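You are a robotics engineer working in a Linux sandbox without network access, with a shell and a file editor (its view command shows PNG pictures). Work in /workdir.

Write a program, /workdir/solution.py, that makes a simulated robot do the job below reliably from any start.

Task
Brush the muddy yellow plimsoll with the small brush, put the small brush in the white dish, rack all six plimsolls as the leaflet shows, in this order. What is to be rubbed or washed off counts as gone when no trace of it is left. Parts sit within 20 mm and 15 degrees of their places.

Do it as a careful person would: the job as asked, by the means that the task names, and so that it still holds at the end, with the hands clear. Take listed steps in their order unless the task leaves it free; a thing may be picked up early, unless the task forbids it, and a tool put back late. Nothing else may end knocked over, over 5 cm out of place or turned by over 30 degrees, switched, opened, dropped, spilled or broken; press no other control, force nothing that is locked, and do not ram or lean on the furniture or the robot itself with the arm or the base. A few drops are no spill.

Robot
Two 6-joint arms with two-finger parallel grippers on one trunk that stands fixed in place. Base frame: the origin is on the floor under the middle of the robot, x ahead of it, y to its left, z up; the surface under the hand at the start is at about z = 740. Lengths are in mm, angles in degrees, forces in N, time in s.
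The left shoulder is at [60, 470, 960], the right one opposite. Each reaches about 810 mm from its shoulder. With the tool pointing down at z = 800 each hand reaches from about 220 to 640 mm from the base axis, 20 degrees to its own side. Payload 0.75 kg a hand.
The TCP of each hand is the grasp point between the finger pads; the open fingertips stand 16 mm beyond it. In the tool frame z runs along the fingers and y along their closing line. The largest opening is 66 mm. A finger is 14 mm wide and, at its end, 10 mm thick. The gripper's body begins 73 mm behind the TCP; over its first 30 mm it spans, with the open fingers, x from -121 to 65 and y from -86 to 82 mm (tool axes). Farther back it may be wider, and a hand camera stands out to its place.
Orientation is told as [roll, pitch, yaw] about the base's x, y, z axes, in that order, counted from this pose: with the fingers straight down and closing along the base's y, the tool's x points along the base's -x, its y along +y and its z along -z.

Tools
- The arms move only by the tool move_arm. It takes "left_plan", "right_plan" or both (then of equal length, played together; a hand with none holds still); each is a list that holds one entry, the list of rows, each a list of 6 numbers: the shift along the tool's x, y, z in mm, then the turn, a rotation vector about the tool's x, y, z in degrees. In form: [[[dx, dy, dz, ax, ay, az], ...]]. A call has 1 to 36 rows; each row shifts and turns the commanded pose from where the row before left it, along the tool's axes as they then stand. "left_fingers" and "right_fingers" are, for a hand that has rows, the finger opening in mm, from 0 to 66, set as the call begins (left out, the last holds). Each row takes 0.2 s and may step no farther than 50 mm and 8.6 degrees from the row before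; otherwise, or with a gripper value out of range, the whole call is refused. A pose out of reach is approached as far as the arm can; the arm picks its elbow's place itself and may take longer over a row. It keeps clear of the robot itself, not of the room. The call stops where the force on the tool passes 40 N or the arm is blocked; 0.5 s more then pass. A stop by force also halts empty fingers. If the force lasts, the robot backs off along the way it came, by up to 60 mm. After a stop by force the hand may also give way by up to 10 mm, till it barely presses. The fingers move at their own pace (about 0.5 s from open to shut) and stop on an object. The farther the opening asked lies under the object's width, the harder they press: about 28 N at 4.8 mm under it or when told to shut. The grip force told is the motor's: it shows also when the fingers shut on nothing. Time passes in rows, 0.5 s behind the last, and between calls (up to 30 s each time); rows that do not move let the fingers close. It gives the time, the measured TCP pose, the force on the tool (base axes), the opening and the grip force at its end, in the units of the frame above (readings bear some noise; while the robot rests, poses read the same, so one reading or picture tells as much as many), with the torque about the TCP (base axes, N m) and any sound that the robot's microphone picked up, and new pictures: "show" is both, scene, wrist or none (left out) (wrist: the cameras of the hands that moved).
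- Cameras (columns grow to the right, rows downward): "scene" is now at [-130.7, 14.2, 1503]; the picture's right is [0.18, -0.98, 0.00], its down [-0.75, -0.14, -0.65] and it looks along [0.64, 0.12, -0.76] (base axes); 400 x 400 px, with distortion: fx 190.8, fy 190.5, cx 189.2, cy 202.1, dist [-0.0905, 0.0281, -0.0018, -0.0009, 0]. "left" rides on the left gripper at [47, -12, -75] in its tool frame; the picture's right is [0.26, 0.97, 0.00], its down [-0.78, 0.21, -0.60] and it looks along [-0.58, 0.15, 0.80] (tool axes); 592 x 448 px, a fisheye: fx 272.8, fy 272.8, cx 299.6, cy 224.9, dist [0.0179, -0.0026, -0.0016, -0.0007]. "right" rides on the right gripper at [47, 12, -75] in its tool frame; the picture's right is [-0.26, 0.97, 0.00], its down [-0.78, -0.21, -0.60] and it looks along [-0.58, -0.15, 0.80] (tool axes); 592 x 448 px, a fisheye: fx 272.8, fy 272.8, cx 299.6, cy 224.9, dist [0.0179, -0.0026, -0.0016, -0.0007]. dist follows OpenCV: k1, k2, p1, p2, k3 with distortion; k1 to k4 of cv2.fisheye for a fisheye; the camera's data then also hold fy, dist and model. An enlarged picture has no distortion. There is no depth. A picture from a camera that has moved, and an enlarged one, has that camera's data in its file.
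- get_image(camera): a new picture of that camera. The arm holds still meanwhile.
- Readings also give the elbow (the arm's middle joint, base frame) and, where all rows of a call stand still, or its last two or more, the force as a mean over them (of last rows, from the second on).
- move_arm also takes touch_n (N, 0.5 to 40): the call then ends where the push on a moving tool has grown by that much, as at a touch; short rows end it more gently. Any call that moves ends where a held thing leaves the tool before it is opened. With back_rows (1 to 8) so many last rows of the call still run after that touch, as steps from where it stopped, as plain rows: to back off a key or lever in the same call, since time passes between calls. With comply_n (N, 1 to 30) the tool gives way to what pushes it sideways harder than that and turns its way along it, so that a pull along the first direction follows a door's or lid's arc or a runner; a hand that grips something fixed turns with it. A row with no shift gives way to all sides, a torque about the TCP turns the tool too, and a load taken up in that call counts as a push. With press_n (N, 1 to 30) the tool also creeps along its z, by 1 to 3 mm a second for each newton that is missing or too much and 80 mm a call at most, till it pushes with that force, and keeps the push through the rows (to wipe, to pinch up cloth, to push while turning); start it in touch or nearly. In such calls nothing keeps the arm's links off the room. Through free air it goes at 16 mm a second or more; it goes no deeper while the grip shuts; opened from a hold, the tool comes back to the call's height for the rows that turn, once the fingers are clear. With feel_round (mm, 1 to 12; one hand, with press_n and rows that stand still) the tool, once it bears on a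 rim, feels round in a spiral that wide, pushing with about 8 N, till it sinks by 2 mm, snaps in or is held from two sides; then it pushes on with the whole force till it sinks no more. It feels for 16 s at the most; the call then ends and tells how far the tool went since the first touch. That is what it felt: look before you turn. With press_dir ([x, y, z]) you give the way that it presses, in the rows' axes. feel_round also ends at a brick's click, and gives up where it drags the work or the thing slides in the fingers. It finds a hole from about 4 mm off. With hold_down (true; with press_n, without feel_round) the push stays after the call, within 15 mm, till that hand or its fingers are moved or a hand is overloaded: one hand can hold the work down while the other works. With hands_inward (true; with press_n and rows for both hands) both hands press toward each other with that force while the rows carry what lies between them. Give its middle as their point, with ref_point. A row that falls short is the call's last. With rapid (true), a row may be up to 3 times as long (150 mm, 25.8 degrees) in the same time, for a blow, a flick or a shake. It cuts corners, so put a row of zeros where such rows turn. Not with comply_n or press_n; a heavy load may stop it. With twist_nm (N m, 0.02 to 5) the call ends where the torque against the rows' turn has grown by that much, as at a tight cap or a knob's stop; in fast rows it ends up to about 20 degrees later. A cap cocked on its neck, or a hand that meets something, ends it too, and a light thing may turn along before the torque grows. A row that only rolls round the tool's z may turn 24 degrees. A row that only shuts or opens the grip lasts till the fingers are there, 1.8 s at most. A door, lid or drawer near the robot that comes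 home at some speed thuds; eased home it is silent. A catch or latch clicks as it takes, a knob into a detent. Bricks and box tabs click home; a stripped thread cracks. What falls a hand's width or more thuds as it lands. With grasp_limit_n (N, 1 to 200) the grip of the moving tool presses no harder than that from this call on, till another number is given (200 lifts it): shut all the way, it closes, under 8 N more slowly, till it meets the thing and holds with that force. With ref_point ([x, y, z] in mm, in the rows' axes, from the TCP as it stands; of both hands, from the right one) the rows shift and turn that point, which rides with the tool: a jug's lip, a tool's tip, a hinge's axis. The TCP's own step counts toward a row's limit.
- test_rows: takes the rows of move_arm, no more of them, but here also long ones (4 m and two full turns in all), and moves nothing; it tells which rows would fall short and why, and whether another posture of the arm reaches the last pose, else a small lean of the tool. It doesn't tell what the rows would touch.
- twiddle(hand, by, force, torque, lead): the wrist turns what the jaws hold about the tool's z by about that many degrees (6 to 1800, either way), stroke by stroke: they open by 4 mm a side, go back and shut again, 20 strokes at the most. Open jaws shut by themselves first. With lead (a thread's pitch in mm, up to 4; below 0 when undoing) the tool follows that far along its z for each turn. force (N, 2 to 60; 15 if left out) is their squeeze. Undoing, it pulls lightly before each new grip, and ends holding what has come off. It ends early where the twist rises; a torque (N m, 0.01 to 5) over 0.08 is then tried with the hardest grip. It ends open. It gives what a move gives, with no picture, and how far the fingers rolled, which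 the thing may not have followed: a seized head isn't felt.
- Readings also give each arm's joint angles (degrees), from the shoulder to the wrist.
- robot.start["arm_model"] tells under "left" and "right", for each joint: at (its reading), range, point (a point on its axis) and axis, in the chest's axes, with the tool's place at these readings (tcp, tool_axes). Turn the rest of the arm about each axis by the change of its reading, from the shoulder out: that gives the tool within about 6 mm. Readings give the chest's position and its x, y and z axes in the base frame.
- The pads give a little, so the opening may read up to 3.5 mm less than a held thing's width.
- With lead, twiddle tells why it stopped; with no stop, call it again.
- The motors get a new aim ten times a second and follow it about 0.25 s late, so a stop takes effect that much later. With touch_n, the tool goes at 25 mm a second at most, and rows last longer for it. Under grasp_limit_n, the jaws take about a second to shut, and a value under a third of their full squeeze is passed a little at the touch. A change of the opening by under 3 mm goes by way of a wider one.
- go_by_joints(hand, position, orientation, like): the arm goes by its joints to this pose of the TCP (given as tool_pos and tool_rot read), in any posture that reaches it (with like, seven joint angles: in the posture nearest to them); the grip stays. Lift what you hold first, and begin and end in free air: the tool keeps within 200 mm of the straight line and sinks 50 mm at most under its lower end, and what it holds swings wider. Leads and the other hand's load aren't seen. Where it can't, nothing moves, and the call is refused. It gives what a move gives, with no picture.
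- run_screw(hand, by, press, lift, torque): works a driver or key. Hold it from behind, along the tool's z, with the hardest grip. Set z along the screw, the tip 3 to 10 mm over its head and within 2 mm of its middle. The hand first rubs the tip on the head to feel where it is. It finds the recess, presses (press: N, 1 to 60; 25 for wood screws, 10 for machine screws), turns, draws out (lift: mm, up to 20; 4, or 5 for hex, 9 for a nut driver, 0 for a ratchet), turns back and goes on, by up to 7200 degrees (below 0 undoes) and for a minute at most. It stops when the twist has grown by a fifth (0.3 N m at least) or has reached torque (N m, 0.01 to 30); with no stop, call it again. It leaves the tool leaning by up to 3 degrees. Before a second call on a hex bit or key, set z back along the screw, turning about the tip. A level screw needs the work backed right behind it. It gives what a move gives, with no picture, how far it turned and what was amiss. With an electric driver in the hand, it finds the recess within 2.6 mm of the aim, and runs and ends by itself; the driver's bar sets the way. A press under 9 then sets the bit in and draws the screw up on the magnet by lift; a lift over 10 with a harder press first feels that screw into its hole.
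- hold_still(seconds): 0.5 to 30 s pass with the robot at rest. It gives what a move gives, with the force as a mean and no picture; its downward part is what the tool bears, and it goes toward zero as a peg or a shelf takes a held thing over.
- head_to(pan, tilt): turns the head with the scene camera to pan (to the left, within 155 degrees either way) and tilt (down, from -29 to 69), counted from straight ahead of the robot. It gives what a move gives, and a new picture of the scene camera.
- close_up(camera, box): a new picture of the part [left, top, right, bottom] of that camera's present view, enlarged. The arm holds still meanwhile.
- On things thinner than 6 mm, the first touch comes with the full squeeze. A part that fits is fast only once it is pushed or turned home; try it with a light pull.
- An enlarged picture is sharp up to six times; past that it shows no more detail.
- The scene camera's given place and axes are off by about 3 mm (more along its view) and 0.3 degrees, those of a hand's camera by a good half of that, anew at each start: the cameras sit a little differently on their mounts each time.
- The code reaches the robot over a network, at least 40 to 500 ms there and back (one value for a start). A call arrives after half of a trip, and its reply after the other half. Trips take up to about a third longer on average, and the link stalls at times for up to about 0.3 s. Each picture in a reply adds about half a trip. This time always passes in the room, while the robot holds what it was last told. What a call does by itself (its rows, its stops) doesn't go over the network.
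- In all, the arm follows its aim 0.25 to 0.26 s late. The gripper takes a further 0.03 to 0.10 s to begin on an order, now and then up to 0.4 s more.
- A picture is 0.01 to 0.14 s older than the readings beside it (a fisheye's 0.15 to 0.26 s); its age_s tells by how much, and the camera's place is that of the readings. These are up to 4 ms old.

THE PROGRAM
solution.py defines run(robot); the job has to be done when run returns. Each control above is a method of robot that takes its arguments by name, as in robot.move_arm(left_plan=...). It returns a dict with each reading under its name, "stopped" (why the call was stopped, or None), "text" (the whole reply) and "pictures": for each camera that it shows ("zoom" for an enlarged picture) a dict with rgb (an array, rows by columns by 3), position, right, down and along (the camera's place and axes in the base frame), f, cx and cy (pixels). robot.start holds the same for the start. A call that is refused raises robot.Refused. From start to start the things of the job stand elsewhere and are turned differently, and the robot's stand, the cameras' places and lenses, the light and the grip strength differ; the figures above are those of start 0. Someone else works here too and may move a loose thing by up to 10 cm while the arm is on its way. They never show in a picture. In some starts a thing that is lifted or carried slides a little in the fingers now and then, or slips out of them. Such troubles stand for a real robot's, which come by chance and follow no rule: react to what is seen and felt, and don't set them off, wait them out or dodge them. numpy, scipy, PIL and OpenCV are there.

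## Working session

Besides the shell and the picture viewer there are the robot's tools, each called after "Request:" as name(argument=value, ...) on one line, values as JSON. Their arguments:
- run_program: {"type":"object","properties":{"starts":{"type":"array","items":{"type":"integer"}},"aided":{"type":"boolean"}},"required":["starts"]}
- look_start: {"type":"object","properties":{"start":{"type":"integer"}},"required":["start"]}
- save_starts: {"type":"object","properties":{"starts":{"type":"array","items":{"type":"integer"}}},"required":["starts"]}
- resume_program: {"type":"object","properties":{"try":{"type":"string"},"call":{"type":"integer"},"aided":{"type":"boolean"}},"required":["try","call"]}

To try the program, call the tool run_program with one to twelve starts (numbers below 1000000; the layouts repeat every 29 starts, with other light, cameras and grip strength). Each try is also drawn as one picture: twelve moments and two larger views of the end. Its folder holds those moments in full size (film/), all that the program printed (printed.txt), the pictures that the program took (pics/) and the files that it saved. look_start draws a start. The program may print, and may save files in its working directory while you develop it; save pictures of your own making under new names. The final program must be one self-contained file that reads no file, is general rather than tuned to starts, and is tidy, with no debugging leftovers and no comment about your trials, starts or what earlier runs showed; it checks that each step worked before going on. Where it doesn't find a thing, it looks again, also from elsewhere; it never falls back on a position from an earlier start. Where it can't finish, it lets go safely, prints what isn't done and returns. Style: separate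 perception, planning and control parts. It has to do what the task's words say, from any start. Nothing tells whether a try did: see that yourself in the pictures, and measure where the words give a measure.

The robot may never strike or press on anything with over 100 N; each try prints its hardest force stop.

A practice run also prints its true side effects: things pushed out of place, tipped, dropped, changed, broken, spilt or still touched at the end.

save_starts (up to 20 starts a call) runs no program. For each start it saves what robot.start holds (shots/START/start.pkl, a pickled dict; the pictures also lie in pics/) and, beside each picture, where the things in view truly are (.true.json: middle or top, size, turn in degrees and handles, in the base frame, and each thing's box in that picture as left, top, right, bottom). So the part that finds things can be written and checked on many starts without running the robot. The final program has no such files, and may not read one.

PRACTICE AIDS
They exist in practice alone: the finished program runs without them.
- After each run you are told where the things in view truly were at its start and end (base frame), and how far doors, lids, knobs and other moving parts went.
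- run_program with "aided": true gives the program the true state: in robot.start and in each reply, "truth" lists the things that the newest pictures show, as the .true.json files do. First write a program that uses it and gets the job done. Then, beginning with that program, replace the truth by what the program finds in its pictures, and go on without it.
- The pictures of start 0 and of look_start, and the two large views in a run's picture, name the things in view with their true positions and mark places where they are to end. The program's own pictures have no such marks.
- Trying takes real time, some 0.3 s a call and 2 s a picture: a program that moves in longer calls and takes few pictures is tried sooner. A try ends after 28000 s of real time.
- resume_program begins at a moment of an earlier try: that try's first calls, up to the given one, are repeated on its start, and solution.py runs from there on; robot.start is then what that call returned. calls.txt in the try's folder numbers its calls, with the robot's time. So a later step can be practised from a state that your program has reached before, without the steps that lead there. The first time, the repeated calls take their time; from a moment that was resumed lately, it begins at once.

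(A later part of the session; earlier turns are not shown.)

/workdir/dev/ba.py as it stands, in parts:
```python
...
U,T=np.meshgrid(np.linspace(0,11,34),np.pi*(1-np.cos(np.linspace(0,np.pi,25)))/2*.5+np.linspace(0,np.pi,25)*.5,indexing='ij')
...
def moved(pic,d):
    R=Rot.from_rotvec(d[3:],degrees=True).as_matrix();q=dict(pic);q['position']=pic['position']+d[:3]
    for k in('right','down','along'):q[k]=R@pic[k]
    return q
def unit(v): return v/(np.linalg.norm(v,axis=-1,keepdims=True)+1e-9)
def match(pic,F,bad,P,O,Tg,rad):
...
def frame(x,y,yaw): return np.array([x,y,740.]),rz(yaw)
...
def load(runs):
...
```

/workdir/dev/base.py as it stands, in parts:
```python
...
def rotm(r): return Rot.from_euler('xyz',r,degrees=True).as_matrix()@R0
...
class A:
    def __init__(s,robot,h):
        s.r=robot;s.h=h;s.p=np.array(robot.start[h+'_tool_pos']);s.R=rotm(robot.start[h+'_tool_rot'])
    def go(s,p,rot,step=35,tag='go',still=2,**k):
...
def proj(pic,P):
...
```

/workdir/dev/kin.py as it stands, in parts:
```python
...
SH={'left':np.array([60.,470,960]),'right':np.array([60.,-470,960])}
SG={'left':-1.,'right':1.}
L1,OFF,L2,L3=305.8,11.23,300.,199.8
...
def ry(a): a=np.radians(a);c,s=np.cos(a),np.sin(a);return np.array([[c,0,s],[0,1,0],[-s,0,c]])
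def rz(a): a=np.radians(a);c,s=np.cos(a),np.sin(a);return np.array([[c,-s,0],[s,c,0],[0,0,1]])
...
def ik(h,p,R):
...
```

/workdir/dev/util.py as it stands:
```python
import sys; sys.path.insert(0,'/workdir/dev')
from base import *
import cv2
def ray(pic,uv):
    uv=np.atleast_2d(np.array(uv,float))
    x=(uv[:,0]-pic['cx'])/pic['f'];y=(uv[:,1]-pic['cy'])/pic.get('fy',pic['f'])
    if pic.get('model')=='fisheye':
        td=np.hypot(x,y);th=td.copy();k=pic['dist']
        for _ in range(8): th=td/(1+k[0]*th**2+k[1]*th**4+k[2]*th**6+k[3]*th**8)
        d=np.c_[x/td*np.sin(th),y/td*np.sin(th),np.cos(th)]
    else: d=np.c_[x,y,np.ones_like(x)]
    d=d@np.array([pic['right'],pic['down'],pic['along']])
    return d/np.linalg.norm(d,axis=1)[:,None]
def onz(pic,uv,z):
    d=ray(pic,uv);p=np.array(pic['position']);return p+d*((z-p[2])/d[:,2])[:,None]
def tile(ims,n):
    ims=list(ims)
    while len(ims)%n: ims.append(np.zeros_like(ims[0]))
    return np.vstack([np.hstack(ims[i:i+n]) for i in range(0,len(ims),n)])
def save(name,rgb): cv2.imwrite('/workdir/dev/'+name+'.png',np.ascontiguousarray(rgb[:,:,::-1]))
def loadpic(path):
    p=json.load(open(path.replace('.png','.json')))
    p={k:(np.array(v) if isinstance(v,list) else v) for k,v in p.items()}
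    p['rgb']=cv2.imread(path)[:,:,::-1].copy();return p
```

```bash
cd /workdir; cat > dev/slab.py <<'E'
import sys; sys.path.insert(0,'/workdir/dev')
from ba import *
from scipy.optimize import least_squares
def slab(hx,hy,rc,z0,z1,f):
    ring=[]
    for k,(sx,sy) in enumerate(((1,1),(-1,1),(-1,-1),(1,-1))):
        c=np.array([sx*(hx-rc),sy*(hy-rc)]);nx=((-1,1),(-1,-1),(1,-1),(1,1))[k];c2=np.array([nx[0]*(hx-rc),nx[1]*(hy-rc)])
        ring+=[(*c,a) for a in np.radians(90*k+np.array([0,30,60,90]))]
        ring+=[(*(c+(c2-c)*w),np.radians(90*k+90)) for w in np.linspace(0,1,10)[1:-1]]
    ring=np.array(ring);el=np.radians([-90,-60,-30,-1,1,30,60,90])
    N=np.stack([np.cos(ring[:,2:])*np.cos(el),np.sin(ring[:,2:])*np.cos(el),np.sin(el)+0*ring[:,2:]],-1)
    V=np.stack([ring[:,:1]+(rc-f)*np.cos(ring[:,2:])+0*el,ring[:,1:2]+(rc-f)*np.sin(ring[:,2:])+0*el,np.where(el>0,z1-f,z0+f)+0*ring[:,2:]],-1)+f*N
    return V,N
def cont(V,N,eye):
    f=(N*unit(eye-V)).sum(-1);k=f[:,:-1]*f[:,1:]<0;w=(f[:,:-1][k]/(f[:,:-1][k]-f[:,1:][k]))[:,None]
    return k,w
def pts(V,k,w): return V[:,:-1][k]*(1-w)+V[:,1:][k]*w
V,S,K,racks=pickle.load(open('dev/ba.pkl','rb'))
V2,_=load([(s,f'runs/007_start{s}/log.pkl',racks[s]) for s in (1,8,3)])
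for name,x in(('small brush',np.array([52.5,18,7,14,32,3,0,0])),('white dish',np.array([42.5,75,14,12,16,1.5,0,0]))):
  for rad in(8,5,4):
    obs=[];ims=[]
    for v,v2 in zip(V,V2):
        if v['h']!='scene' and v['q'][0]<150 or name not in v['T'] or (name[0]=='s' and v['s']!=1): continue
        pic=moved(v2['pic'],v['cam']['d']);t=v['T'][name];p,R=frame(*t['centre'][:2],t['yaw']);eye=R.T@(pic['position']-p)
        r,g,b=np.moveaxis(cv2.GaussianBlur(pic['rgb'].astype(np.float32),(0,0),.7),-1,0);vv=np.maximum(r,g)+25
        F=np.clip(((r-b)/vv-.3)/.17,0,1) if name[0]=='s' else np.clip((b-80)/90,0,1)
        G,N=slab(*x[:6]);k,w=cont(G,N,eye);P=pts(G,k,w);O=pts(N,k,w)
        ok,tg,n=match(pic,F,v2['bad'],P@R.T+p,O@R.T,np.cross(O,eye-P)@R.T,rad)
        if name[0]=='w': ok&=O[:,2]>-.3
        if ok.sum()>12:
            obs.append((pic,p,R,k,w,ok,tg,n));uv=proj(pic,P@R.T+p);im=cv2.resize(pic['rgb'],None,fx=2,fy=2)
            for u in uv[ok]: cv2.circle(im,tuple(np.round(u*2+.5).astype(int)),1,(0,255,0),-1)
            ims.append(cv2.getRectSubPix(im,(300,300),tuple(map(float,uv.mean(0)*2))))
    def f(y):
        G,_=slab(*y[:6]);G=G+[y[6],y[7],0]
        return np.r_[np.concatenate([((proj(pic,pts(G,k,w)@R.T+p)-tg)*n).sum(1)[ok] for pic,p,R,k,w,ok,tg,n in obs]),(y-x)*[.3,.3,.3,.3,.3,3,.3,.3]]
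    s=least_squares(f,x,loss='cauchy');x=s.x;print(name,len(obs),x,np.median(abs(s.fun)))
  save('m' if name[0]=='s' else 'm2',tile(ims[:10],5))
E
python3 dev/slab.py; python3 -c "
import cv2,numpy as np
a=cv2.imread('dev/m.png');b=cv2.imread('dev/m2.png');cv2.imwrite('dev/m.png',np.vstack([a,b[:300]]))"
```

```text
small brush 16 [52.2 18.2  8.7  9.8 24.4  3.2 -0.2 -0.4] 0.5159161286044949
small brush 16 [52.6 18.5  8.4  9.6 24.1  3.5  0.1 -0.3] 0.4480095035691728
small brush 16 [52.6 18.5  8.4  9.6 24.2  3.7  0.1 -0.3] 0.44137727889525313
white dish 25 [45.5 77.3 19.3  2.5  9.9  1.5  0.   0.2] 0.4073291706093799
white dish 24 [46.  77.5 17.8  3.3  9.9  1.6 -0.2  0.1] 0.3509906246341393
white dish 24 [45.9 77.5 17.4  3.2  9.8  1.7 -0.1  0.1] 0.3535377235369294
```

View /workdir/dev/m.png

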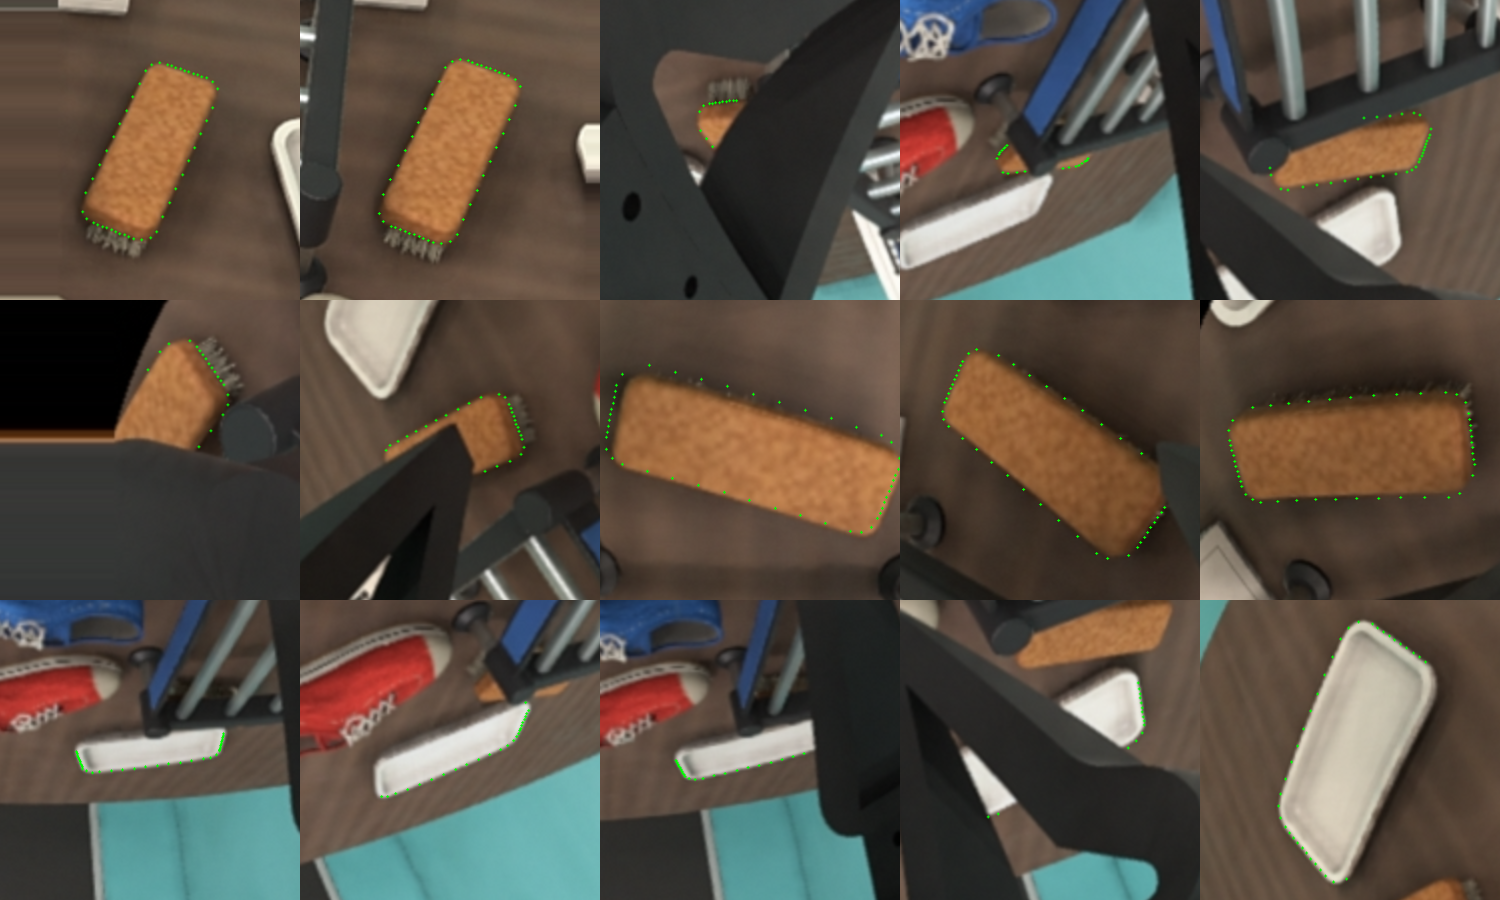

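```bash
cd /workdir; cat > dev/armfit.py <<'E'
import sys; sys.path.insert(0,'/workdir/dev')
from ba import *
V,S,K,racks=pickle.load(open('dev/ba.pkl','rb'))
def chain(h,q):
    s=SG[h];B=rz(s*q[0]);e=SH[h]+B@ry(q[1]+OFF)[:,2]*L1;F=B@ry(q[1]+q[2]);w=e+F[:,2]*L2;F2=F@rz(s*q[3]);R=F2@ry(q[4])@rz(s*q[5])
    return [SH[h],SH[h],e,w,w,w],[s*B[:,2],B[:,1],B[:,1],s*F[:,2],F2[:,1],s*R[:,2]],w+R[:,2]*L3,R
D=[]
for v in V:
    if v['h']=='scene' or v['q'][0]<200 or v['q'][0]<.8*v['q'][1]: continue
    h=v['h'];o=v['o'];d=v['cam']['d'];p=np.array(o[h+'_tool_pos']);R=rotm(o[h+'_tool_rot'])
    Rd=Rot.from_rotvec(d[3:],degrees=True).as_matrix();c=v['pic']['position'];pt=c+d[:3]+Rd@(p-c)+[0,0,7]
    q=ik(h,p,R);P,A,_,_=chain(h,q)
    J=np.array([np.r_[np.cross(a,p-x)*np.pi/180,a] for x,a in zip(P,A)]).T
    ms=[((P[1]+P[2])/2,.8,1),((P[2]+P[3])/2,.7,2),(P[3]+R[:,2]*90,.7,5)]
    tau=np.array([sum(m*9.81*np.dot(np.cross(x-P[j],[0,0,-1]),A[j])/1000 for x,m,k in ms if k>=j) for j in range(6)])
    qc=ik(h,*o['cmd'][1:])
    D.append(dict(k=(v['s'],h),J=J,y=np.r_[pt-p,d[3:]],tau=tau,R=R,p=p,q=q,lag=qc-q,c=c))
keys=sorted({d['k'] for d in D})
def cr(v): return np.array([[0,-v[2],v[1]],[v[2],0,-v[0]],[-v[1],v[0],0]])
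def fit(local,shared,name,show=False):
    nl=local(D[0])[0].shape[1];ns=shared(D[0]).shape[1];A=[];y=[];W=np.array([1,1,1,5,5,5])
    for d in D:
        a=np.zeros((6,nl*len(keys)+ns));i=keys.index(d['k']);a[:,i*nl:i*nl+nl]=local(d)[0];a[:,nl*len(keys):]=shared(d);A.append(a*W[:,None]);y.append(d['y']*W)
    A=np.vstack(A);y=np.concatenate(y);sg=np.r_[np.tile(local(D[0])[1],len(keys)),[10]*ns]
    x=np.linalg.solve(A.T@A+np.diag(1/sg**2),A.T@y);r=(y-A@x).reshape(-1,6)/W
    np.set_printoptions(precision=2);print(name,r.std(0),'shared',x[nl*len(keys):])
    if show:
        for i,k in enumerate(keys): print(k,x[i*nl:i*nl+nl],r[[d['k']==k for d in D]].std(0))
    return r
jo=lambda d:(d['J'],[2]*6)
def mount(d): return np.block([[d['R'],-cr(d['p']-d['c'])@d['R']*np.pi/180],[np.zeros((3,3)),d['R']]])
def basef(d): return np.block([[np.eye(3),-cr(d['p']-SH[d['k'][1]])*np.pi/180],[np.zeros((3,3)),np.eye(3)]])
none=lambda d:np.zeros((6,0))
grav=lambda d:(d['J']*d['tau'])[:,1:5]
fit(jo,none,'offsets');fit(jo,grav,'+grav')
l2=lambda d:(np.c_[d['J'],mount(d)],[2]*6+[1.5]*3+[.2]*3);fit(l2,grav,'+mount',1)
l3=lambda d:(np.c_[d['J'],mount(d),basef(d)],[2]*6+[1.5]*3+[.2]*3+[3]*3+[.3]*3);fit(l3,grav,'+base')
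l4=lambda d:(np.c_[d['J'],mount(d),grav(d)],[2]*6+[1.5]*3+[.2]*3+[.3,.5,1,1]);fit(l4,grav,'+local grav',1)
fit(l4,lambda d:np.c_[grav(d),d['J']*d['lag']],'+lag')
fit(l4,lambda d:np.c_[grav(d),d['J']*np.sign(d['lag'])],'+signlag')
fit(l4,lambda d:np.c_[grav(d),(d['J']*np.tanh(d['tau']/.1))[:,3:5]],'+play')
print(np.mean([d['tau'] for d in D],0),np.std([d['lag'] for d in D],0))
E
python3 dev/armfit.py
```

```text
offsets [1.96 2.26 1.19 0.29 0.32 0.24] shared []
+grav [1.96 2.23 1.18 0.31 0.31 0.23] shared [ 0.02 -0.15 -0.44  0.41]
+mount [1.32 1.48 0.93 0.26 0.27 0.22] shared [-0.   -0.11 -0.38  0.18]
(1, 'left') [ 0.06  0.17  0.27  0.16  0.03 -0.3  -2.24  0.38  0.3  -0.03 -0.28  0.01] [0.37 0.31 0.65 0.15 0.1  0.05]
(1, 'right') [-0.1   2.41 -2.72 -3.69  4.52  0.27 -0.01  1.54 -2.83  0.04 -0.12 -0.03] [1.28 2.07 1.08 0.45 0.27 0.38]
(3, 'left') [-1.39 -0.61  1.1   3.63 -0.97 -1.03  2.99 -0.36 -0.5  -0.13 -0.12 -0.  ] [1.61 1.19 0.75 0.19 0.23 0.17]
(3, 'right') [ 0.08 -0.31  0.96  0.17 -1.13  1.25  0.38 -0.97 -3.09 -0.01 -0.31  0.03] [0.58 0.58 0.98 0.1  0.14 0.12]
(8, 'left') [-0.33  0.37 -0.04  0.02  0.6   0.11  1.08  1.54  1.5  -0.18 -0.18 -0.02] [0.8  1.46 0.59 0.1  0.18 0.14]
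(8, 'right') [ 2.05 -0.89  1.43 -2.96 -2.46 -0.92 -2.26  0.59  0.45  0.05 -0.18 -0.03] [0.95 1.04 0.97 0.09 0.27 0.15]
+base [0.49 0.4  0.48 0.11 0.15 0.1 ] shared [ 0.02 -0.09  0.   -0.03]
+local grav [1.19 1.41 0.78 0.28 0.25 0.2 ] shared [-0.   -0.06 -0.09  0.19]
(1, 'left') [ 0.06  0.41  0.01  0.15 -0.04 -0.3  -2.24  0.36  0.04 -0.03 -0.28  0.01 -0.03  0.05 -0.09 -0.43] [0.31 0.27 0.58 0.14 0.11 0.05]
(1, 'right') [-0.14  2.95 -3.1  -3.6   4.52  0.2   0.07  1.49 -3.01  0.13 -0.06 -0.02 -0.07  0.07 -0.66  1.72] [1.11 2.11 0.8  0.46 0.22 0.38]
(3, 'left') [-1.39 -0.29  0.44  3.63 -1.1  -1.03  2.98 -0.32 -0.77 -0.17 -0.11 -0.   -0.06  0.23  0.32 -0.71] [1.51 1.1  0.83 0.2  0.25 0.14]
(3, 'right') [ 0.08 -0.75  0.97  0.19 -1.09  1.23  0.45 -0.96 -2.74 -0.03 -0.29  0.03  0.06 -0.04  0.49 -0.25] [0.58 0.49 0.65 0.13 0.15 0.08]
(8, 'left') [-0.33  0.32  0.69  0.04  0.65  0.1   1.04  1.45  1.37 -0.17 -0.2  -0.02  0.02 -0.35 -0.67  0.18] [0.71 1.4  0.53 0.15 0.18 0.12]
(8, 'right') [ 2.07 -1.49  1.25 -3.04 -2.49 -0.87 -2.34  0.64  0.85  0.09 -0.19 -0.03  0.08  0.05  0.62 -0.5 ] [0.85 0.97 0.62 0.13 0.23 0.12]
+lag [1.18 1.39 0.78 0.28 0.25 0.2 ] shared [ 0.   -0.06 -0.22  0.22 -0.03  0.02 -0.01  0.18 -0.1   0.01]
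+signlag [1.17 1.38 0.77 0.27 0.25 0.21] shared [ 0.01 -0.07 -0.18  0.21 -0.03  0.02  0.05  0.05  0.   -0.03]
+play [1.18 1.4  0.78 0.28 0.25 0.2 ] shared [-0.   -0.07 -0.58 -0.21  0.11  0.09]
[ 0.    5.93  2.74  0.03 -0.03 -0.  ] [0.17 0.59 0.56 0.49 0.34 0.43]
```

```bash
cd /workdir; cat >> dev/armfit.py <<'E'
l3=lambda d:(np.c_[d['J'],mount(d),basef(d)],[2.5]*6+[1.5]*3+[.2]*3+[10]*3+[2]*3);fit(l3,none,'+base',1)
E
python3 dev/armfit.py | tail -7; python3 - <<'E'
import sys; sys.path.insert(0,'/workdir/dev')
from ba import *
np.set_printoptions(precision=2)
for s in (1,8,3):
  L=pickle.load(open(f'runs/007_start{s}/log.pkl','rb'))
  for h in('left','right'):
    O=[o for t,o in L if 'cmd' in o and o['cmd'][0]==h]
    qc=np.array([ik(h,*o['cmd'][1:]) for o in O]);q=np.array([ik(h,np.array(o[h+'_tool_pos']),rotm(o[h+'_tool_rot'])) for o in O])
    lag=(qc-q)[1:];dq=np.diff(qc,axis=0)
    out=[]
    for j in range(6):
        a=lag[dq[:,j]>2,j];b=lag[dq[:,j]<-2,j];out.append(f'{a.mean():.2f}({a.std():.2f})/{b.mean():.2f}({b.std():.2f})')
    print(s,h,*out)
E
```

```text
+base [0.46 0.4  0.46 0.11 0.15 0.1 ] shared []
(1, 'left') [ 0.02 -0.33 -0.09 -0.09  0.23 -0.27 -2.22  0.36 -0.22 -0.03 -0.28  0.   -0.24 -0.5  -1.8   0.07  0.46 -0.01] [0.3  0.28 0.37 0.09 0.1  0.06]
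(1, 'right') [ 0.69  0.2  -0.4  -3.51  3.71  1.31  1.23  0.89 -0.81  0.1  -0.21  0.   14.95  0.89  3.08 -0.7   0.35  0.44] [0.71 0.3  0.47 0.1  0.14 0.12]
(3, 'left') [-0.7  -0.19  0.01  3.47 -0.55 -0.71  1.8  -0.76 -0.89 -0.16 -0.02  0.01 -1.62  4.27 -2.39 -0.33  0.09  0.45] [0.5  0.57 0.51 0.15 0.14 0.12]
(3, 'right') [-0.07  0.12  0.12  0.06 -1.14  1.09  0.53 -1.28 -1.56 -0.02 -0.3   0.03 -2.99 -1.6   3.16  0.01  0.19 -0.04] [0.37 0.61 0.44 0.1  0.14 0.1 ]
(8, 'left') [-0.09 -0.07  0.53  0.07  0.32  0.27  1.24  1.77 -0.22 -0.21 -0.14 -0.03  4.41 -1.08 -1.36 -0.03 -0.12  0.06] [0.33 0.2  0.54 0.08 0.2  0.09]
(8, 'right') [ 0.74 -0.03 -0.28 -3.34 -2.25 -1.65 -1.94  0.18 -0.66  0.02 -0.16 -0.02 -9.41  1.29  0.65  0.1   0.39  0.47] [0.37 0.24 0.37 0.08 0.16 0.06]
1 left 0.02(0.26)/0.15(0.26) 0.36(0.31)/-0.94(0.32) 0.31(0.32)/-0.32(0.47) -0.05(0.62)/-0.26(0.64) 0.13(0.32)/-0.25(0.26) 0.28(0.49)/-0.03(0.45)
1 right -0.04(0.15)/0.06(0.26) 0.29(0.57)/-1.05(0.46) 0.53(0.48)/-0.04(1.00) 0.45(0.56)/0.28(0.27) -0.00(0.43)/-0.47(0.30) 0.15(0.22)/-0.32(0.40)
8 left 0.18(0.10)/0.18(0.27) 0.08(0.73)/-1.11(0.44) 0.03(0.48)/-0.29(1.12) -0.55(0.48)/-0.64(0.33) 0.11(0.52)/-0.20(0.29) 0.59(0.38)/0.21(0.48)
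8 right 0.06(0.11)/0.14(0.51) 0.16(0.36)/-0.98(0.46) 0.64(0.45)/-0.18(0.61) 0.24(0.30)/0.08(0.35) 0.03(0.38)/-0.35(0.32) 0.24(0.41)/-0.09(0.52)
3 left -0.07(0.11)/-0.01(0.39) 0.07(1.02)/-0.88(0.44) 0.46(0.42)/-0.21(1.79) 0.25(0.67)/0.05(0.49) 0.12(0.96)/-0.28(0.38) 0.19(0.40)/-0.39(0.40)
3 right 0.05(0.11)/0.08(0.55) 0.55(0.22)/-0.77(0.50) 0.41(0.41)/-0.79(0.42) 0.35(0.42)/0.19(0.37) 0.31(0.26)/-0.30(0.21) -0.01(0.44)/-0.29(0.57)
```

```bash
mkdir -p /workdir/src; cd /workdir/src; cat > p1_geometry.py <<'E'
"""Brush the muddy plimsoll, put the brush in the dish, rack the six plimsolls.

The file has five parts:
  geometry    frames, the arm's kinematics and the shapes of the things
  perception  fits those shapes to pictures, and calibrates the arms by doing so
  planning    chooses grasps, stopping places, paths and brush strokes
  control     moves the arms and checks each step
  the job     the steps of the task, in their order
Lengths are in mm, angles in degrees; a pose is a 4 x 4 matrix.
"""
import itertools
from dataclasses import dataclass

import cv2
import numpy as np
from scipy.interpolate import PchipInterpolator
from scipy.spatial import ConvexHull
from scipy.spatial.transform import Rotation


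class Trouble(Exception):
    """A step did not work; the message says what was seen or felt."""


# =============================================================================
# Geometry: frames
# =============================================================================

X, Y, Z = 0, 1, 2
TABLE_Z = 740.0
HANDS = ("left", "right")


def unit(v):
    return v / (np.linalg.norm(v, axis=-1, keepdims=True) + 1e-12)


def shift(x=0.0, y=0.0, z=0.0):
    pose = np.eye(4)
    pose[:3, 3] = x, y, z
    return pose


def turn(axis, degrees):
    c, s = np.cos(np.radians(degrees)), np.sin(np.radians(degrees))
    i, j = (axis + 1) % 3, (axis + 2) % 3
    pose = np.eye(4)
    pose[i, i], pose[i, j], pose[j, i], pose[j, j] = c, -s, s, c
    return pose


def flat(x, y, z, yaw):
    return shift(x, y, z) @ turn(Z, yaw)


def inverse(pose):
    out = np.eye(4)
    out[:3, :3] = pose[:3, :3].T
    out[:3, 3] = -pose[:3, :3].T @ pose[:3, 3]
    return out


def carry(pose, points):
    """The points of a frame, told in its parent frame."""
    return np.asarray(points, float) @ pose[:3, :3].T + pose[:3, 3]


def nudge(pose, step):
    """The pose shifted by step[:3] and turned about its origin by step[3:], in the parent's axes."""
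    out = pose.copy()
    out[:3, :3] = cv2.Rodrigues(np.radians(step[3:]))[0] @ pose[:3, :3]
    out[:3, 3] += step[:3]
    return out


def step_between(a, b):
    """The shift and rotation vector that lead from pose a to pose b, in a's axes."""
    between = inverse(a) @ b
    return np.r_[between[:3, 3], Rotation.from_matrix(between[:3, :3]).as_rotvec(degrees=True)]


def gap(a, b):
    """How far apart two poses are, in mm and in degrees."""
    step = step_between(a, b)
    return np.linalg.norm(step[:3]), np.linalg.norm(step[3:])


def blend(a, b, part):
    return a @ nudge(np.eye(4), step_between(a, b) * part)


def yaw_of(pose):
    return np.degrees(np.arctan2(pose[Y, X], pose[X, X]))


def tilt_of(pose):
    return np.degrees(np.arccos(np.clip(pose[Z, Z], -1, 1)))


def grid(xs, ys, zs):
    return np.array(list(itertools.product(xs, ys, zs)), float)


class Solid:
    """The convex hull of some points."""

    def __init__(self, points):
        hull = ConvexHull(points)
        self.corners = hull.points[hull.vertices]
        self.faces = np.unique(hull.equations.round(3), axis=0)
        self.triangles = hull.points[hull.simplices]
        self.middle = (self.corners.min(0) + self.corners.max(0)) / 2
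        self.radius = np.linalg.norm(self.corners - self.middle, axis=1).max()

    def distance(self, points):
        """A lower bound of each point's distance; negative inside."""
        return (points @ self.faces[:, :3].T + self.faces[:, 3]).max(-1)

    def hides(self, eye, points):
        """Whether the solid lies between the eye and each point."""
        height = self.faces[:, :3] @ eye + self.faces[:, 3]
        slope = (points - eye) @ self.faces[:, :3].T
        part = -height / np.where(slope == 0, 1e-9, slope)
        enter = np.where(slope < 0, part, 0).max(1)
        leave = np.where(slope >= 0, part, 0.99).min(1)
        return enter < np.minimum(leave, 0.99)

    def skin(self, spacing):
        """Points on the surface, about so far apart."""
        points = []
        for a, b, c in self.triangles:
            n = int(max(np.linalg.norm(e) for e in (a - b, b - c, c - a)) / spacing) + 1
            points += [a + (b - a) * i / n + (c - a) * j / n
                       for i in range(n + 1) for j in range(n + 1 - i)]
        points = np.array(points)
        first = np.unique((points / spacing).round(), axis=0, return_index=True)[1]
        return np.vstack([self.corners, points[first]])


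def box(xs, ys, zs):
    return Solid(grid(xs, ys, zs))


# =============================================================================
# Geometry: the arms
# =============================================================================

SHOULDER = {"left": shift(60, 470, 960), "right": shift(60, -470, 960)}
MIRROR = {"left": -1.0, "right": 1.0}
UPPER_ARM, FOREARM, WRIST_TO_TCP, ELBOW_OFFSET = 305.8, 300.0, 199.8, 11.23
POINTING_DOWN = turn(Y, 180)
FULLY_OPEN = 66.0


def arm_frames(hand, joints):
    """The poses of the upper arm, the forearm and the tool at these six joint angles."""
    m = MIRROR[hand]
    upper = SHOULDER[hand] @ turn(Z, m * joints[0]) @ turn(Y, joints[1] + ELBOW_OFFSET)
    fore = upper @ shift(z=UPPER_ARM) @ turn(Y, joints[2] - ELBOW_OFFSET)
    wrist = fore @ shift(z=FOREARM) @ turn(Z, m * joints[3]) @ turn(Y, joints[4])
    return upper, fore, wrist @ turn(Z, m * joints[5]) @ shift(z=WRIST_TO_TCP)


def tool_at(hand, joints):
    return arm_frames(hand, joints)[2]


def joints_for(hand, tool):
    """The elbow-up joint angles that give this tool pose, or None beyond reach."""
    wrist = tool[:3, 3] - tool[:3, Z] * WRIST_TO_TCP - SHOULDER[hand][:3, 3]
    far = np.linalg.norm(wrist)
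    bend = (far ** 2 - UPPER_ARM ** 2 - FOREARM ** 2) / (2 * UPPER_ARM * FOREARM)
    if abs(bend) > 1:
        return None
    rise = np.arccos((UPPER_ARM ** 2 + far ** 2 - FOREARM ** 2) / (2 * UPPER_ARM * far))
    swing, upper, bend = np.degrees([np.arctan2(wrist[Y], wrist[X]),
                                     np.arccos(wrist[Z] / far) - rise, np.arccos(bend)])
    rest = (turn(Z, swing) @ turn(Y, upper + bend)).T[:3, :3] @ tool[:3, :3]
    roll, pitch, spin = np.degrees([np.arctan2(rest[Y, Z], rest[X, Z]),
                                    np.arccos(np.clip(rest[Z, Z], -1, 1)),
                                    np.arctan2(rest[Z, Y], -rest[Z, X])])
    m = MIRROR[hand]
    return np.array([m * swing, upper - ELBOW_OFFSET, bend + ELBOW_OFFSET, m * roll, pitch, m * spin])


FINGER_CORNERS = np.array([(x, y, z) for x, z, thick in (
    (10, 16, 3), (-2, 16, 3), (28, -42, 23), (30, -70, 27), (-26, -52, 20), (-24, -70, 27))
    for y in (0, thick)], float)
FINGERS = {side: Solid(FINGER_CORNERS * (1, side, 1)) for side in (1, -1)}
HAND_BODY = (box((-40, 32), (-86, 86), (-125, -70)), box((-121, -30), (-26, 26), (-125, -66)),
             box((30, 66), (-26, 26), (-110, -68)), box((-35, 35), (-35, 35), (-235, -125)))
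ARM_LINK = box((-40, 40), (-40, 40), (-30, 330))
FINGER_SKIN = {side: solid.skin(7) for side, solid in FINGERS.items()}
BODY_SKIN = np.vstack([solid.skin(22) for solid in HAND_BODY])


def finger_solids(tool, opening):
    return [(tool @ shift(y=side * opening / 2), solid) for side, solid in FINGERS.items()]


def finger_points(opening):
    return np.vstack([skin + (0, side * opening / 2, 0) for side, skin in FINGER_SKIN.items()])


E
cat > p2_shapes.py <<'E'
# =============================================================================
# Geometry: the things
#
# Each shape has its origin on the surface that it stands on, and gives
#   solids   convex parts, for clearance and for what hides what
#   marks    (tint, weight, points): the tints expected on it and around it
#   edges()  (tint, points, outward, along): where a tint ends, seen from an eye
# =============================================================================

def skyline(points, normals, eye, axes=(0, 1)):
    """The places where a gridded surface turns away from the eye."""
    facing = (normals * unit(eye - points)).sum(-1)
    both, found = np.concatenate([points, normals], -1), []
    for axis in axes:
        f, b = np.moveaxis(facing, axis, 0), np.moveaxis(both, axis, 0)
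        turns = f[:-1] * f[1:] < 0
        part = (f[:-1][turns] / (f[:-1][turns] - f[1:][turns]))[:, None]
        found.append(b[:-1][turns] * (1 - part) + b[1:][turns] * part)
    found = np.vstack(found)
    return found[:, :3], found[:, 3:], np.cross(found[:, 3:], eye - found[:, :3])


def oval(half_x, half_y, z, count=20):
    angle = np.linspace(0, 2 * np.pi, count, endpoint=False)
    ring = np.c_[np.cos(angle), np.sin(angle)]
    return np.c_[np.sign(ring) * np.abs(ring) ** 0.6 * (half_x, half_y), np.full(count, z)]


class Plimsoll:
    """Toe towards +x; side is 1 for a left shoe and -1 for a right one."""

    # x, inner y, outer y, top of the sole, top of the upper, lean, and two fullness exponents
    SECTIONS = np.array([
        [-73.6, -1.7, 4.2, 15.4, 42.7, -0.5, 0.51, 0.81],
        [-71.6, -9.3, 11.0, 15.4, 45.4, -0.3, 0.47, 0.83],
        [-66.0, -15.4, 16.7, 15.0, 45.1, 0.0, 0.41, 0.84],
        [-56.0, -19.0, 20.2, 14.0, 42.9, -0.1, 0.41, 0.81],
        [-42.0, -18.6, 20.8, 13.2, 41.2, -0.7, 0.45, 0.74],
        [-26.0, -16.4, 21.1, 12.8, 45.8, -2.0, 0.56, 0.74],
        [-12.0, -15.4, 21.8, 12.8, 43.3, -1.5, 0.61, 0.69],
        [2.0, -18.3, 24.0, 13.0, 34.6, -0.4, 0.67, 0.55],
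        [18.0, -23.2, 25.8, 12.6, 33.7, -0.6, 0.72, 0.60],
        [34.0, -25.4, 24.8, 12.2, 32.3, -0.2, 0.77, 0.69],
        [46.0, -26.1, 22.9, 12.3, 30.1, -0.2, 0.80, 0.74],
        [55.6, -24.7, 18.7, 12.4, 26.4, 0.1, 0.82, 0.75],
        [64.0, -20.5, 13.0, 12.6, 23.5, 0.0, 0.85, 0.75],
        [71.0, -14.0, 6.0, 13.0, 19.5, 0.0, 0.85, 0.75],
        [75.0, -6.0, -2.0, 13.0, 14.5, 0.0, 0.85, 0.75]])
    CANVAS_END = 11
    yaws = np.arange(-180, 180, 10)

    def __init__(self, colour, side):
        self.colour, self.side = colour, side
        self.canvas, self.normals, lengthwise, across = self.surface(0, self.CANVAS_END, 34, 25)
        self.hems = [(np.s_[:, 0], -across, lengthwise), (np.s_[:, -1], across, lengthwise),
                     (np.s_[-1, :], lengthwise, across)]
        whole = self.surface(0, len(self.SECTIONS) - 1, len(self.SECTIONS), 7)[0]
        self.solids = [Solid(np.vstack([part.reshape(-1, 3), part[:, [0, -1]].reshape(-1, 3) * (1, 1, 0)]))
                       for part in (whole[[0, 2, 3, 5, 6]], whole[[6, 8, 10, 12, 14]])]
        self.skin = np.vstack([solid.skin(14) for solid in self.solids])
        self.anchor = colour, np.array([25.0, 0, 30])
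        self.marks = [(colour, 1.0, self.canvas[2::3, 4:21:4].reshape(-1, 3)),
                      ("white", 0.3, grid((61, 67), np.array([-12, -4, 4]) * side, [22])),
                      (colour, -0.8, oval(90, 42, 25))]

    def surface(self, first, last, rows, columns):
        """Points, normals and both tangents of the upper between two of its sections."""
        loft = PchipInterpolator(np.arange(len(self.SECTIONS)), self.SECTIONS)
        x, inner, outer, sole, top, lean, a, b = loft(np.linspace(first, last, rows)).T[..., None]
        even = np.linspace(0, np.pi, columns)
        angle = even / 2 + np.pi * (1 - np.cos(even)) / 4
        c, rise = np.cos(angle), np.abs(np.sin(angle)) ** b
        y = (inner + outer) / 2 + (outer - inner) / 2 * np.sign(c) * np.abs(c) ** a + lean * rise
        points = np.stack([x + 0 * y, self.side * y, sole + (top - sole) * rise], -1)
        lengthwise, across = np.gradient(points, axis=(0, 1))
        return points, unit(np.cross(across, lengthwise)) * self.side, lengthwise, across

    def edges(self, eye):
        parts = [skyline(self.canvas, self.normals, eye)]
        facing = (self.normals * unit(eye - self.canvas)).sum(-1)
        for hem, outward, along in self.hems:
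            parts.append([a[hem][facing[hem] > 0.1] for a in (self.canvas, outward, along)])
        return [(self.colour, *(np.vstack(a) for a in zip(*parts)))]


class Slab:
    """A block of one tint with rounded corners and edges: the brush's back, the dish's rim."""

    yaws = np.arange(-90, 90, 10)

    def __init__(self, tint, half_x, half_y, corner, low, high, fillet):
        self.tint, self.size = tint, np.array([half_x, half_y, high])
        centres = np.array([(1, 1), (-1, 1), (-1, -1), (1, -1), (1, 1)]) * (half_x - corner, half_y - corner)
        ring = []
        for k, (a, b) in enumerate(zip(centres, centres[1:])):
            ring += [(*a, 90 * k + angle) for angle in (0, 30, 60, 90)]
            parts = np.linspace(0, 1, int(np.linalg.norm(b - a) / 4))[1:-1]
            ring += [(*(a + (b - a) * part), 90 * k + 90) for part in parts]
        x, y, bearing = np.array(ring).T[..., None]
        bearing, rise = np.radians(bearing), np.radians([-90, -60, -30, -1, 1, 30, 60, 90])
        self.normals = np.stack(np.broadcast_arrays(
            np.cos(bearing) * np.cos(rise), np.sin(bearing) * np.cos(rise), np.sin(rise)), -1)
        self.points = fillet * self.normals + np.stack(np.broadcast_arrays(
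            x + (corner - fillet) * np.cos(bearing), y + (corner - fillet) * np.sin(bearing),
            np.where(rise > 0, high - fillet, low + fillet)), -1)
        self.solids = [box((-half_x, half_x), (-half_y, half_y), (0, high))]
        self.skin = self.solids[0].skin(12)
        self.anchor = tint, np.array([0, 0, high])
        self.marks = [(tint, 1.0, grid(np.linspace(-0.85, 0.85, 11) * half_x,
                                       np.linspace(-0.7, 0.7, 4) * half_y, [high])),
                      (tint, -0.9, oval(half_x + 16, half_y + 14, high, 28))]

    def edges(self, eye):
        return [(self.tint, *skyline(self.points, self.normals, eye, axes=(1,)))]


class Rack:
    """Four bars along y; the front rail, at -x, bears a red, a yellow and a blue strip."""

    BARS_X, BAR_Z, BAR_RADIUS = (-54.4, -16.2, 22.0, 57.4), 58.3, 5.0
    STRIP_X, STRIP_Z, STRIP_HALF = -78.0, (34.7, 56.9), 73.3
    STRIP_Y = {"red": 165.0, "yellow": 0.0, "blue": -165.0}
    HALF_DEPTH, HALF_WIDTH, PAIR_HALF = 74.0, 256.0, 36.5
    TOP = BAR_Z + BAR_RADIUS
    yaws = np.arange(-30, 31, 2)

    def __init__(self):
        self.solids = [box((x - 5, x + 5), (-250, 250), (self.TOP - 10, self.TOP)) for x in self.BARS_X]
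        self.solids.append(box((self.STRIP_X, -73), (-250, 250), (33, 59)))
        for side in (-1, 1):
            y = side * self.HALF_WIDTH
            self.solids.append(box((-84, 84), (y - 10, y + 10), (36, 71)))
            self.solids += [box((x - 13, x + 13), (y - 13, y + 13), (0, 36)) for x in (-74, 74)]
        self.anchor = "yellow", np.array([self.STRIP_X, 0, 46])
        self.marks = [(colour, 1.0, grid([self.STRIP_X], y + np.linspace(-66, 66, 12), [46]))
                      for colour, y in self.STRIP_Y.items()]
        self.marks.append(("steel", 1.0, grid(self.BARS_X, np.linspace(-220, 220, 7), [self.BAR_Z])))

    def edges(self, eye):
        bars = grid(self.BARS_X, np.linspace(-230, 230, 21), [self.BAR_Z])
        out = unit(np.cross(eye - bars, (0, 1, 0)))
        out = np.vstack([out, -out])
        found = [("steel", np.vstack([bars, bars]) + out * self.BAR_RADIUS, out, 0 * out + (0, 1, 0))]
        for colour, y in self.STRIP_Y.items():
            if unit(eye - (self.STRIP_X, y, 46))[X] < -0.15:
                long = grid([self.STRIP_X], y + np.linspace(-66, 66, 10), self.STRIP_Z)
                short = grid([self.STRIP_X], (y - self.STRIP_HALF, y + self.STRIP_HALF), np.linspace(39, 53, 6))
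                outward = np.vstack([(long - (0, 0, 46)) * (0, 0, 1), (short - (0, y, 0)) * (0, 1, 0)])
                found.append((colour, np.vstack([long, short]), outward, np.cross(outward, (1, 0, 0))))
        return found

    def place_of(self, shoe):
        """Where the leaflet shows a shoe: over its colour's strip, heel to the front, left shoe at left."""
        return shift(0, self.STRIP_Y[shoe.colour] + shoe.side * self.PAIR_HALF, self.TOP)


class Leaflet:
    """A card that leans back towards +x from its lower edge."""

    HALF_WIDTH, UP = 210.0, np.array([134.0, 0, 265])
    yaws = np.arange(-24, 25, 4)

    def __init__(self):
        self.solids = [Solid([(x, y, z) for x, z in ((0, 0), (134, 265), (193, 0)) for y in (-210, 210)])]
        self.anchor = "white", self.at([0.96], [-60])[0]
        self.marks = [("white", 1.0, np.vstack([self.at([0.96], np.linspace(-190, 0, 8)),
                                                self.at(np.linspace(0.5, 0.9, 5), (-202, 202))])),
                      ("white", -1.0, np.vstack([self.at([1.05], np.linspace(-190, 190, 8)),
                                                 self.at(np.linspace(0.5, 0.9, 5), (-224, 224))]))]

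    def at(self, heights, ys):
        return np.array([self.UP * h + (0, y, 0) for h in heights for y in ys])

    def edges(self, eye):
        top = self.at([1], np.linspace(-200, 200, 20))
        sides = self.at(np.linspace(0.05, 0.95, 14), (-self.HALF_WIDTH, self.HALF_WIDTH))
        outward = np.vstack([0 * top + self.UP, sides * (0, 1, 0)])
        return [("white", np.vstack([top, sides]), outward, np.cross(outward, np.cross(self.UP, (0, 1, 0))))]


BRUSH = Slab("wood", 52.5, 18.3, 8.4, 16.6, 31.5, 3.5)
DISH = Slab("white", 77.0, 45.5, 17.5, 10.0, 16.8, 1.6)
RACK = Rack()
LEAFLET = Leaflet()
DISH_FLOOR = 4.0
# In the order of the leaflet's steps.
PLIMSOLLS = {f"{word} {colour} plimsoll": Plimsoll(colour, side)
             for colour in ("red", "yellow", "blue") for word, side in (("left", 1), ("right", -1))}


E
cat > p3_perception.py <<'E'
# =============================================================================
# Perception: pictures
# =============================================================================

TABLE_COLOUR = np.array([100.0, 78.0, 64.0])


def ramp(value, low, high):
    return np.clip((value - low) / (high - low), 0, 1).astype(np.float32)


def tints_of(rgb):
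    """How much each pixel looks like each material, from 0 to 1, with the table as white balance."""
    rgb = cv2.GaussianBlur(rgb.astype(np.float32), (0, 0), 0.7) + 1
    r, g, b = np.moveaxis(rgb, -1, 0)
    table = (abs(r / g - 1.32) < 0.17) & (abs(g / b - 1.27) < 0.17) & (r > 55) & (r < 170)
    if table.mean() > 0.03:
        gain = TABLE_COLOUR / np.median(rgb[table], axis=0)
        r, g, b = np.moveaxis(rgb * (gain / gain[1] * np.clip(gain[1], 0.8, 1.3)), -1, 0)
    value = np.maximum(np.maximum(r, g), b) + 25
    hue = (g - b) / np.maximum(r - b, 1)
    return {"red": ramp((r - np.maximum(g, b)) / value, 0.22, 0.58) * ramp(hue, 0.42, 0.3),
            "yellow": ramp((np.minimum(r, g) - b) / value, 0.15, 0.6),
            "blue": ramp((b - np.maximum(r, g)) / value, 0, 0.33),
            "steel": ramp((g - r) / value, -0.13, 0.02) * ramp(g, 0, 110),
            "wood": ramp((r - b) / value, 0.33, 0.5) * ramp(abs(hue - 0.44), 0.24, 0.14),
            "white": ramp(np.minimum(np.minimum(r, g), b), 90, 160),
            "table": ramp(abs((r - b) / value - 0.27), 0.16, 0.1) * ramp(r, 190, 160)}


def sample(image, pixels, outside=0):
    """An image's values at any array of pixel positions."""
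    flat_pixels = pixels.reshape(-1, 2).astype(np.float32)
    padded = np.pad(flat_pixels, ((0, -len(flat_pixels) % 512 + 512), (0, 0))).reshape(-1, 512, 2)
    values = cv2.remap(image, padded, None, cv2.INTER_LINEAR, borderValue=outside)
    return values.reshape(-1, *image.shape[2:])[:len(flat_pixels)].reshape(pixels.shape[:-1] + image.shape[2:])


def pose_read(reply, hand):
    pose = shift(*reply[f"{hand}_tool_pos"])
    pose[:3, :3] = Rotation.from_euler("xyz", reply[f"{hand}_tool_rot"], degrees=True).as_matrix()
    return pose @ POINTING_DOWN


class Stance:
    """What the motors of one arm read."""

    def __init__(self, reply, hand):
        self.tool = pose_read(reply, hand)
        self.opening = float(reply[f"{hand}_gripper_width"])
        self.force = np.array(reply[f"{hand}_ft_force"], float)
        self.joints = np.delete(np.array(reply[f"{hand}_joint angles"], float), 2)
        finer = joints_for(hand, self.tool)
        if finer is not None and abs(finer - self.joints).max() < 0.5:
            self.joints = finer
        self.remainder = inverse(tool_at(hand, self.joints)) @ self.tool


class View:
    """One picture, its lens, and how the arms stood when it was taken."""

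    def __init__(self, camera, picture, stances):
        self.camera, self.rgb, self.stances = camera, picture["rgb"], dict(stances)
        self.pose = shift(*picture["position"])
        self.pose[:3, :3] = np.array([picture["right"], picture["down"], picture["along"]]).T
        self.focal = np.array([picture["f"], picture.get("fy", picture["f"])])
        self.centre = np.array([picture["cx"], picture["cy"]])
        self.fisheye = picture.get("model") == "fisheye"
        self.distortion = picture.get("dist")
        self.tints = tints_of(self.rgb)
        self.covered = np.zeros(self.rgb.shape[:2], np.float32)

    def pixels(self, points):
        """Where points, told in the camera's frame, show in the picture."""
        xy, depth, k = points[..., :2], points[..., 2:], self.distortion
        if self.fisheye:
            off = np.linalg.norm(xy, axis=-1, keepdims=True) + 1e-9
            angle = np.arctan2(off, depth)
            return xy / off * angle * np.polyval([*k[3::-1], 1], angle ** 2) * self.focal + self.centre
        xy = xy / np.maximum(depth, 1e-3)
        if k is not None:
            xy = xy * np.polyval([k[1], k[0], 1], (xy ** 2).sum(-1, keepdims=True))
        return xy * self.focal + self.centre

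    def cover(self, parts):
        """Blank out the robot's own parts, given as (pose in the camera's frame, solid)."""
        mask = np.zeros(self.rgb.shape[:2], np.uint8)
        for pose, solid in parts:
            corners = carry(pose, solid.corners)
            points = np.vstack([corners, (corners[:, None] / 2 + corners / 2).reshape(-1, 3)])
            points = points[unit(points)[:, Z] > (0.0 if self.fisheye else 0.3)]
            if len(points) > 2:
                outline = cv2.convexHull(np.clip(self.pixels(points), -9000, 9000).astype(np.int32))
                cv2.fillConvexPoly(mask, outline, 1)
        if self.fisheye:
            rows, columns = np.indices(mask.shape)
            mask[np.hypot(columns - self.centre[X], rows - self.centre[Y]) > 1.06 * self.focal[X]] = 1
        self.covered = cv2.dilate(mask, np.ones((7, 7))).astype(np.float32)

    def find_edges(self, tint, points, outward, along, radius):
        """Seek the fall of a tint across expected edges: (in sight, found, pixels, directions)."""
        at = self.pixels(points)
        tangent = unit(self.pixels(points + unit(along) / 2) - at)
        normal = tangent[:, ::-1] * (-1, 1)
        normal *= np.sign((normal * (self.pixels(points + unit(outward) / 2) - at)).sum(1))[:, None]
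        steps = np.arange(-radius - 3, radius + 4)
        line = at[:, None] + normal[:, None] * steps[:, None]
        value, covered = sample(self.tints[tint], line), sample(self.covered, line, 1) > 0
        fall = (value[:, 1:-5] / 2 + value[:, 2:-4] - value[:, 4:-2] - value[:, 5:-1] / 2) / 1.5
        fall[covered[:, 1:-5] | covered[:, 5:-1]] = 0
        steps = steps[3:-3]
        best = np.clip(np.argmax(fall * (1 - 0.4 * (steps / radius) ** 2), 1), 1, len(steps) - 2)
        before, peak, after = (fall[np.arange(len(at)), best + k] for k in (-1, 0, 1))
        offset = steps[best] + np.clip((before - after) / 2 / np.minimum(before - 2 * peak + after, -1e-6), -1, 1)
        in_sight = ~covered[:, radius + 1:radius + 6].any(1)
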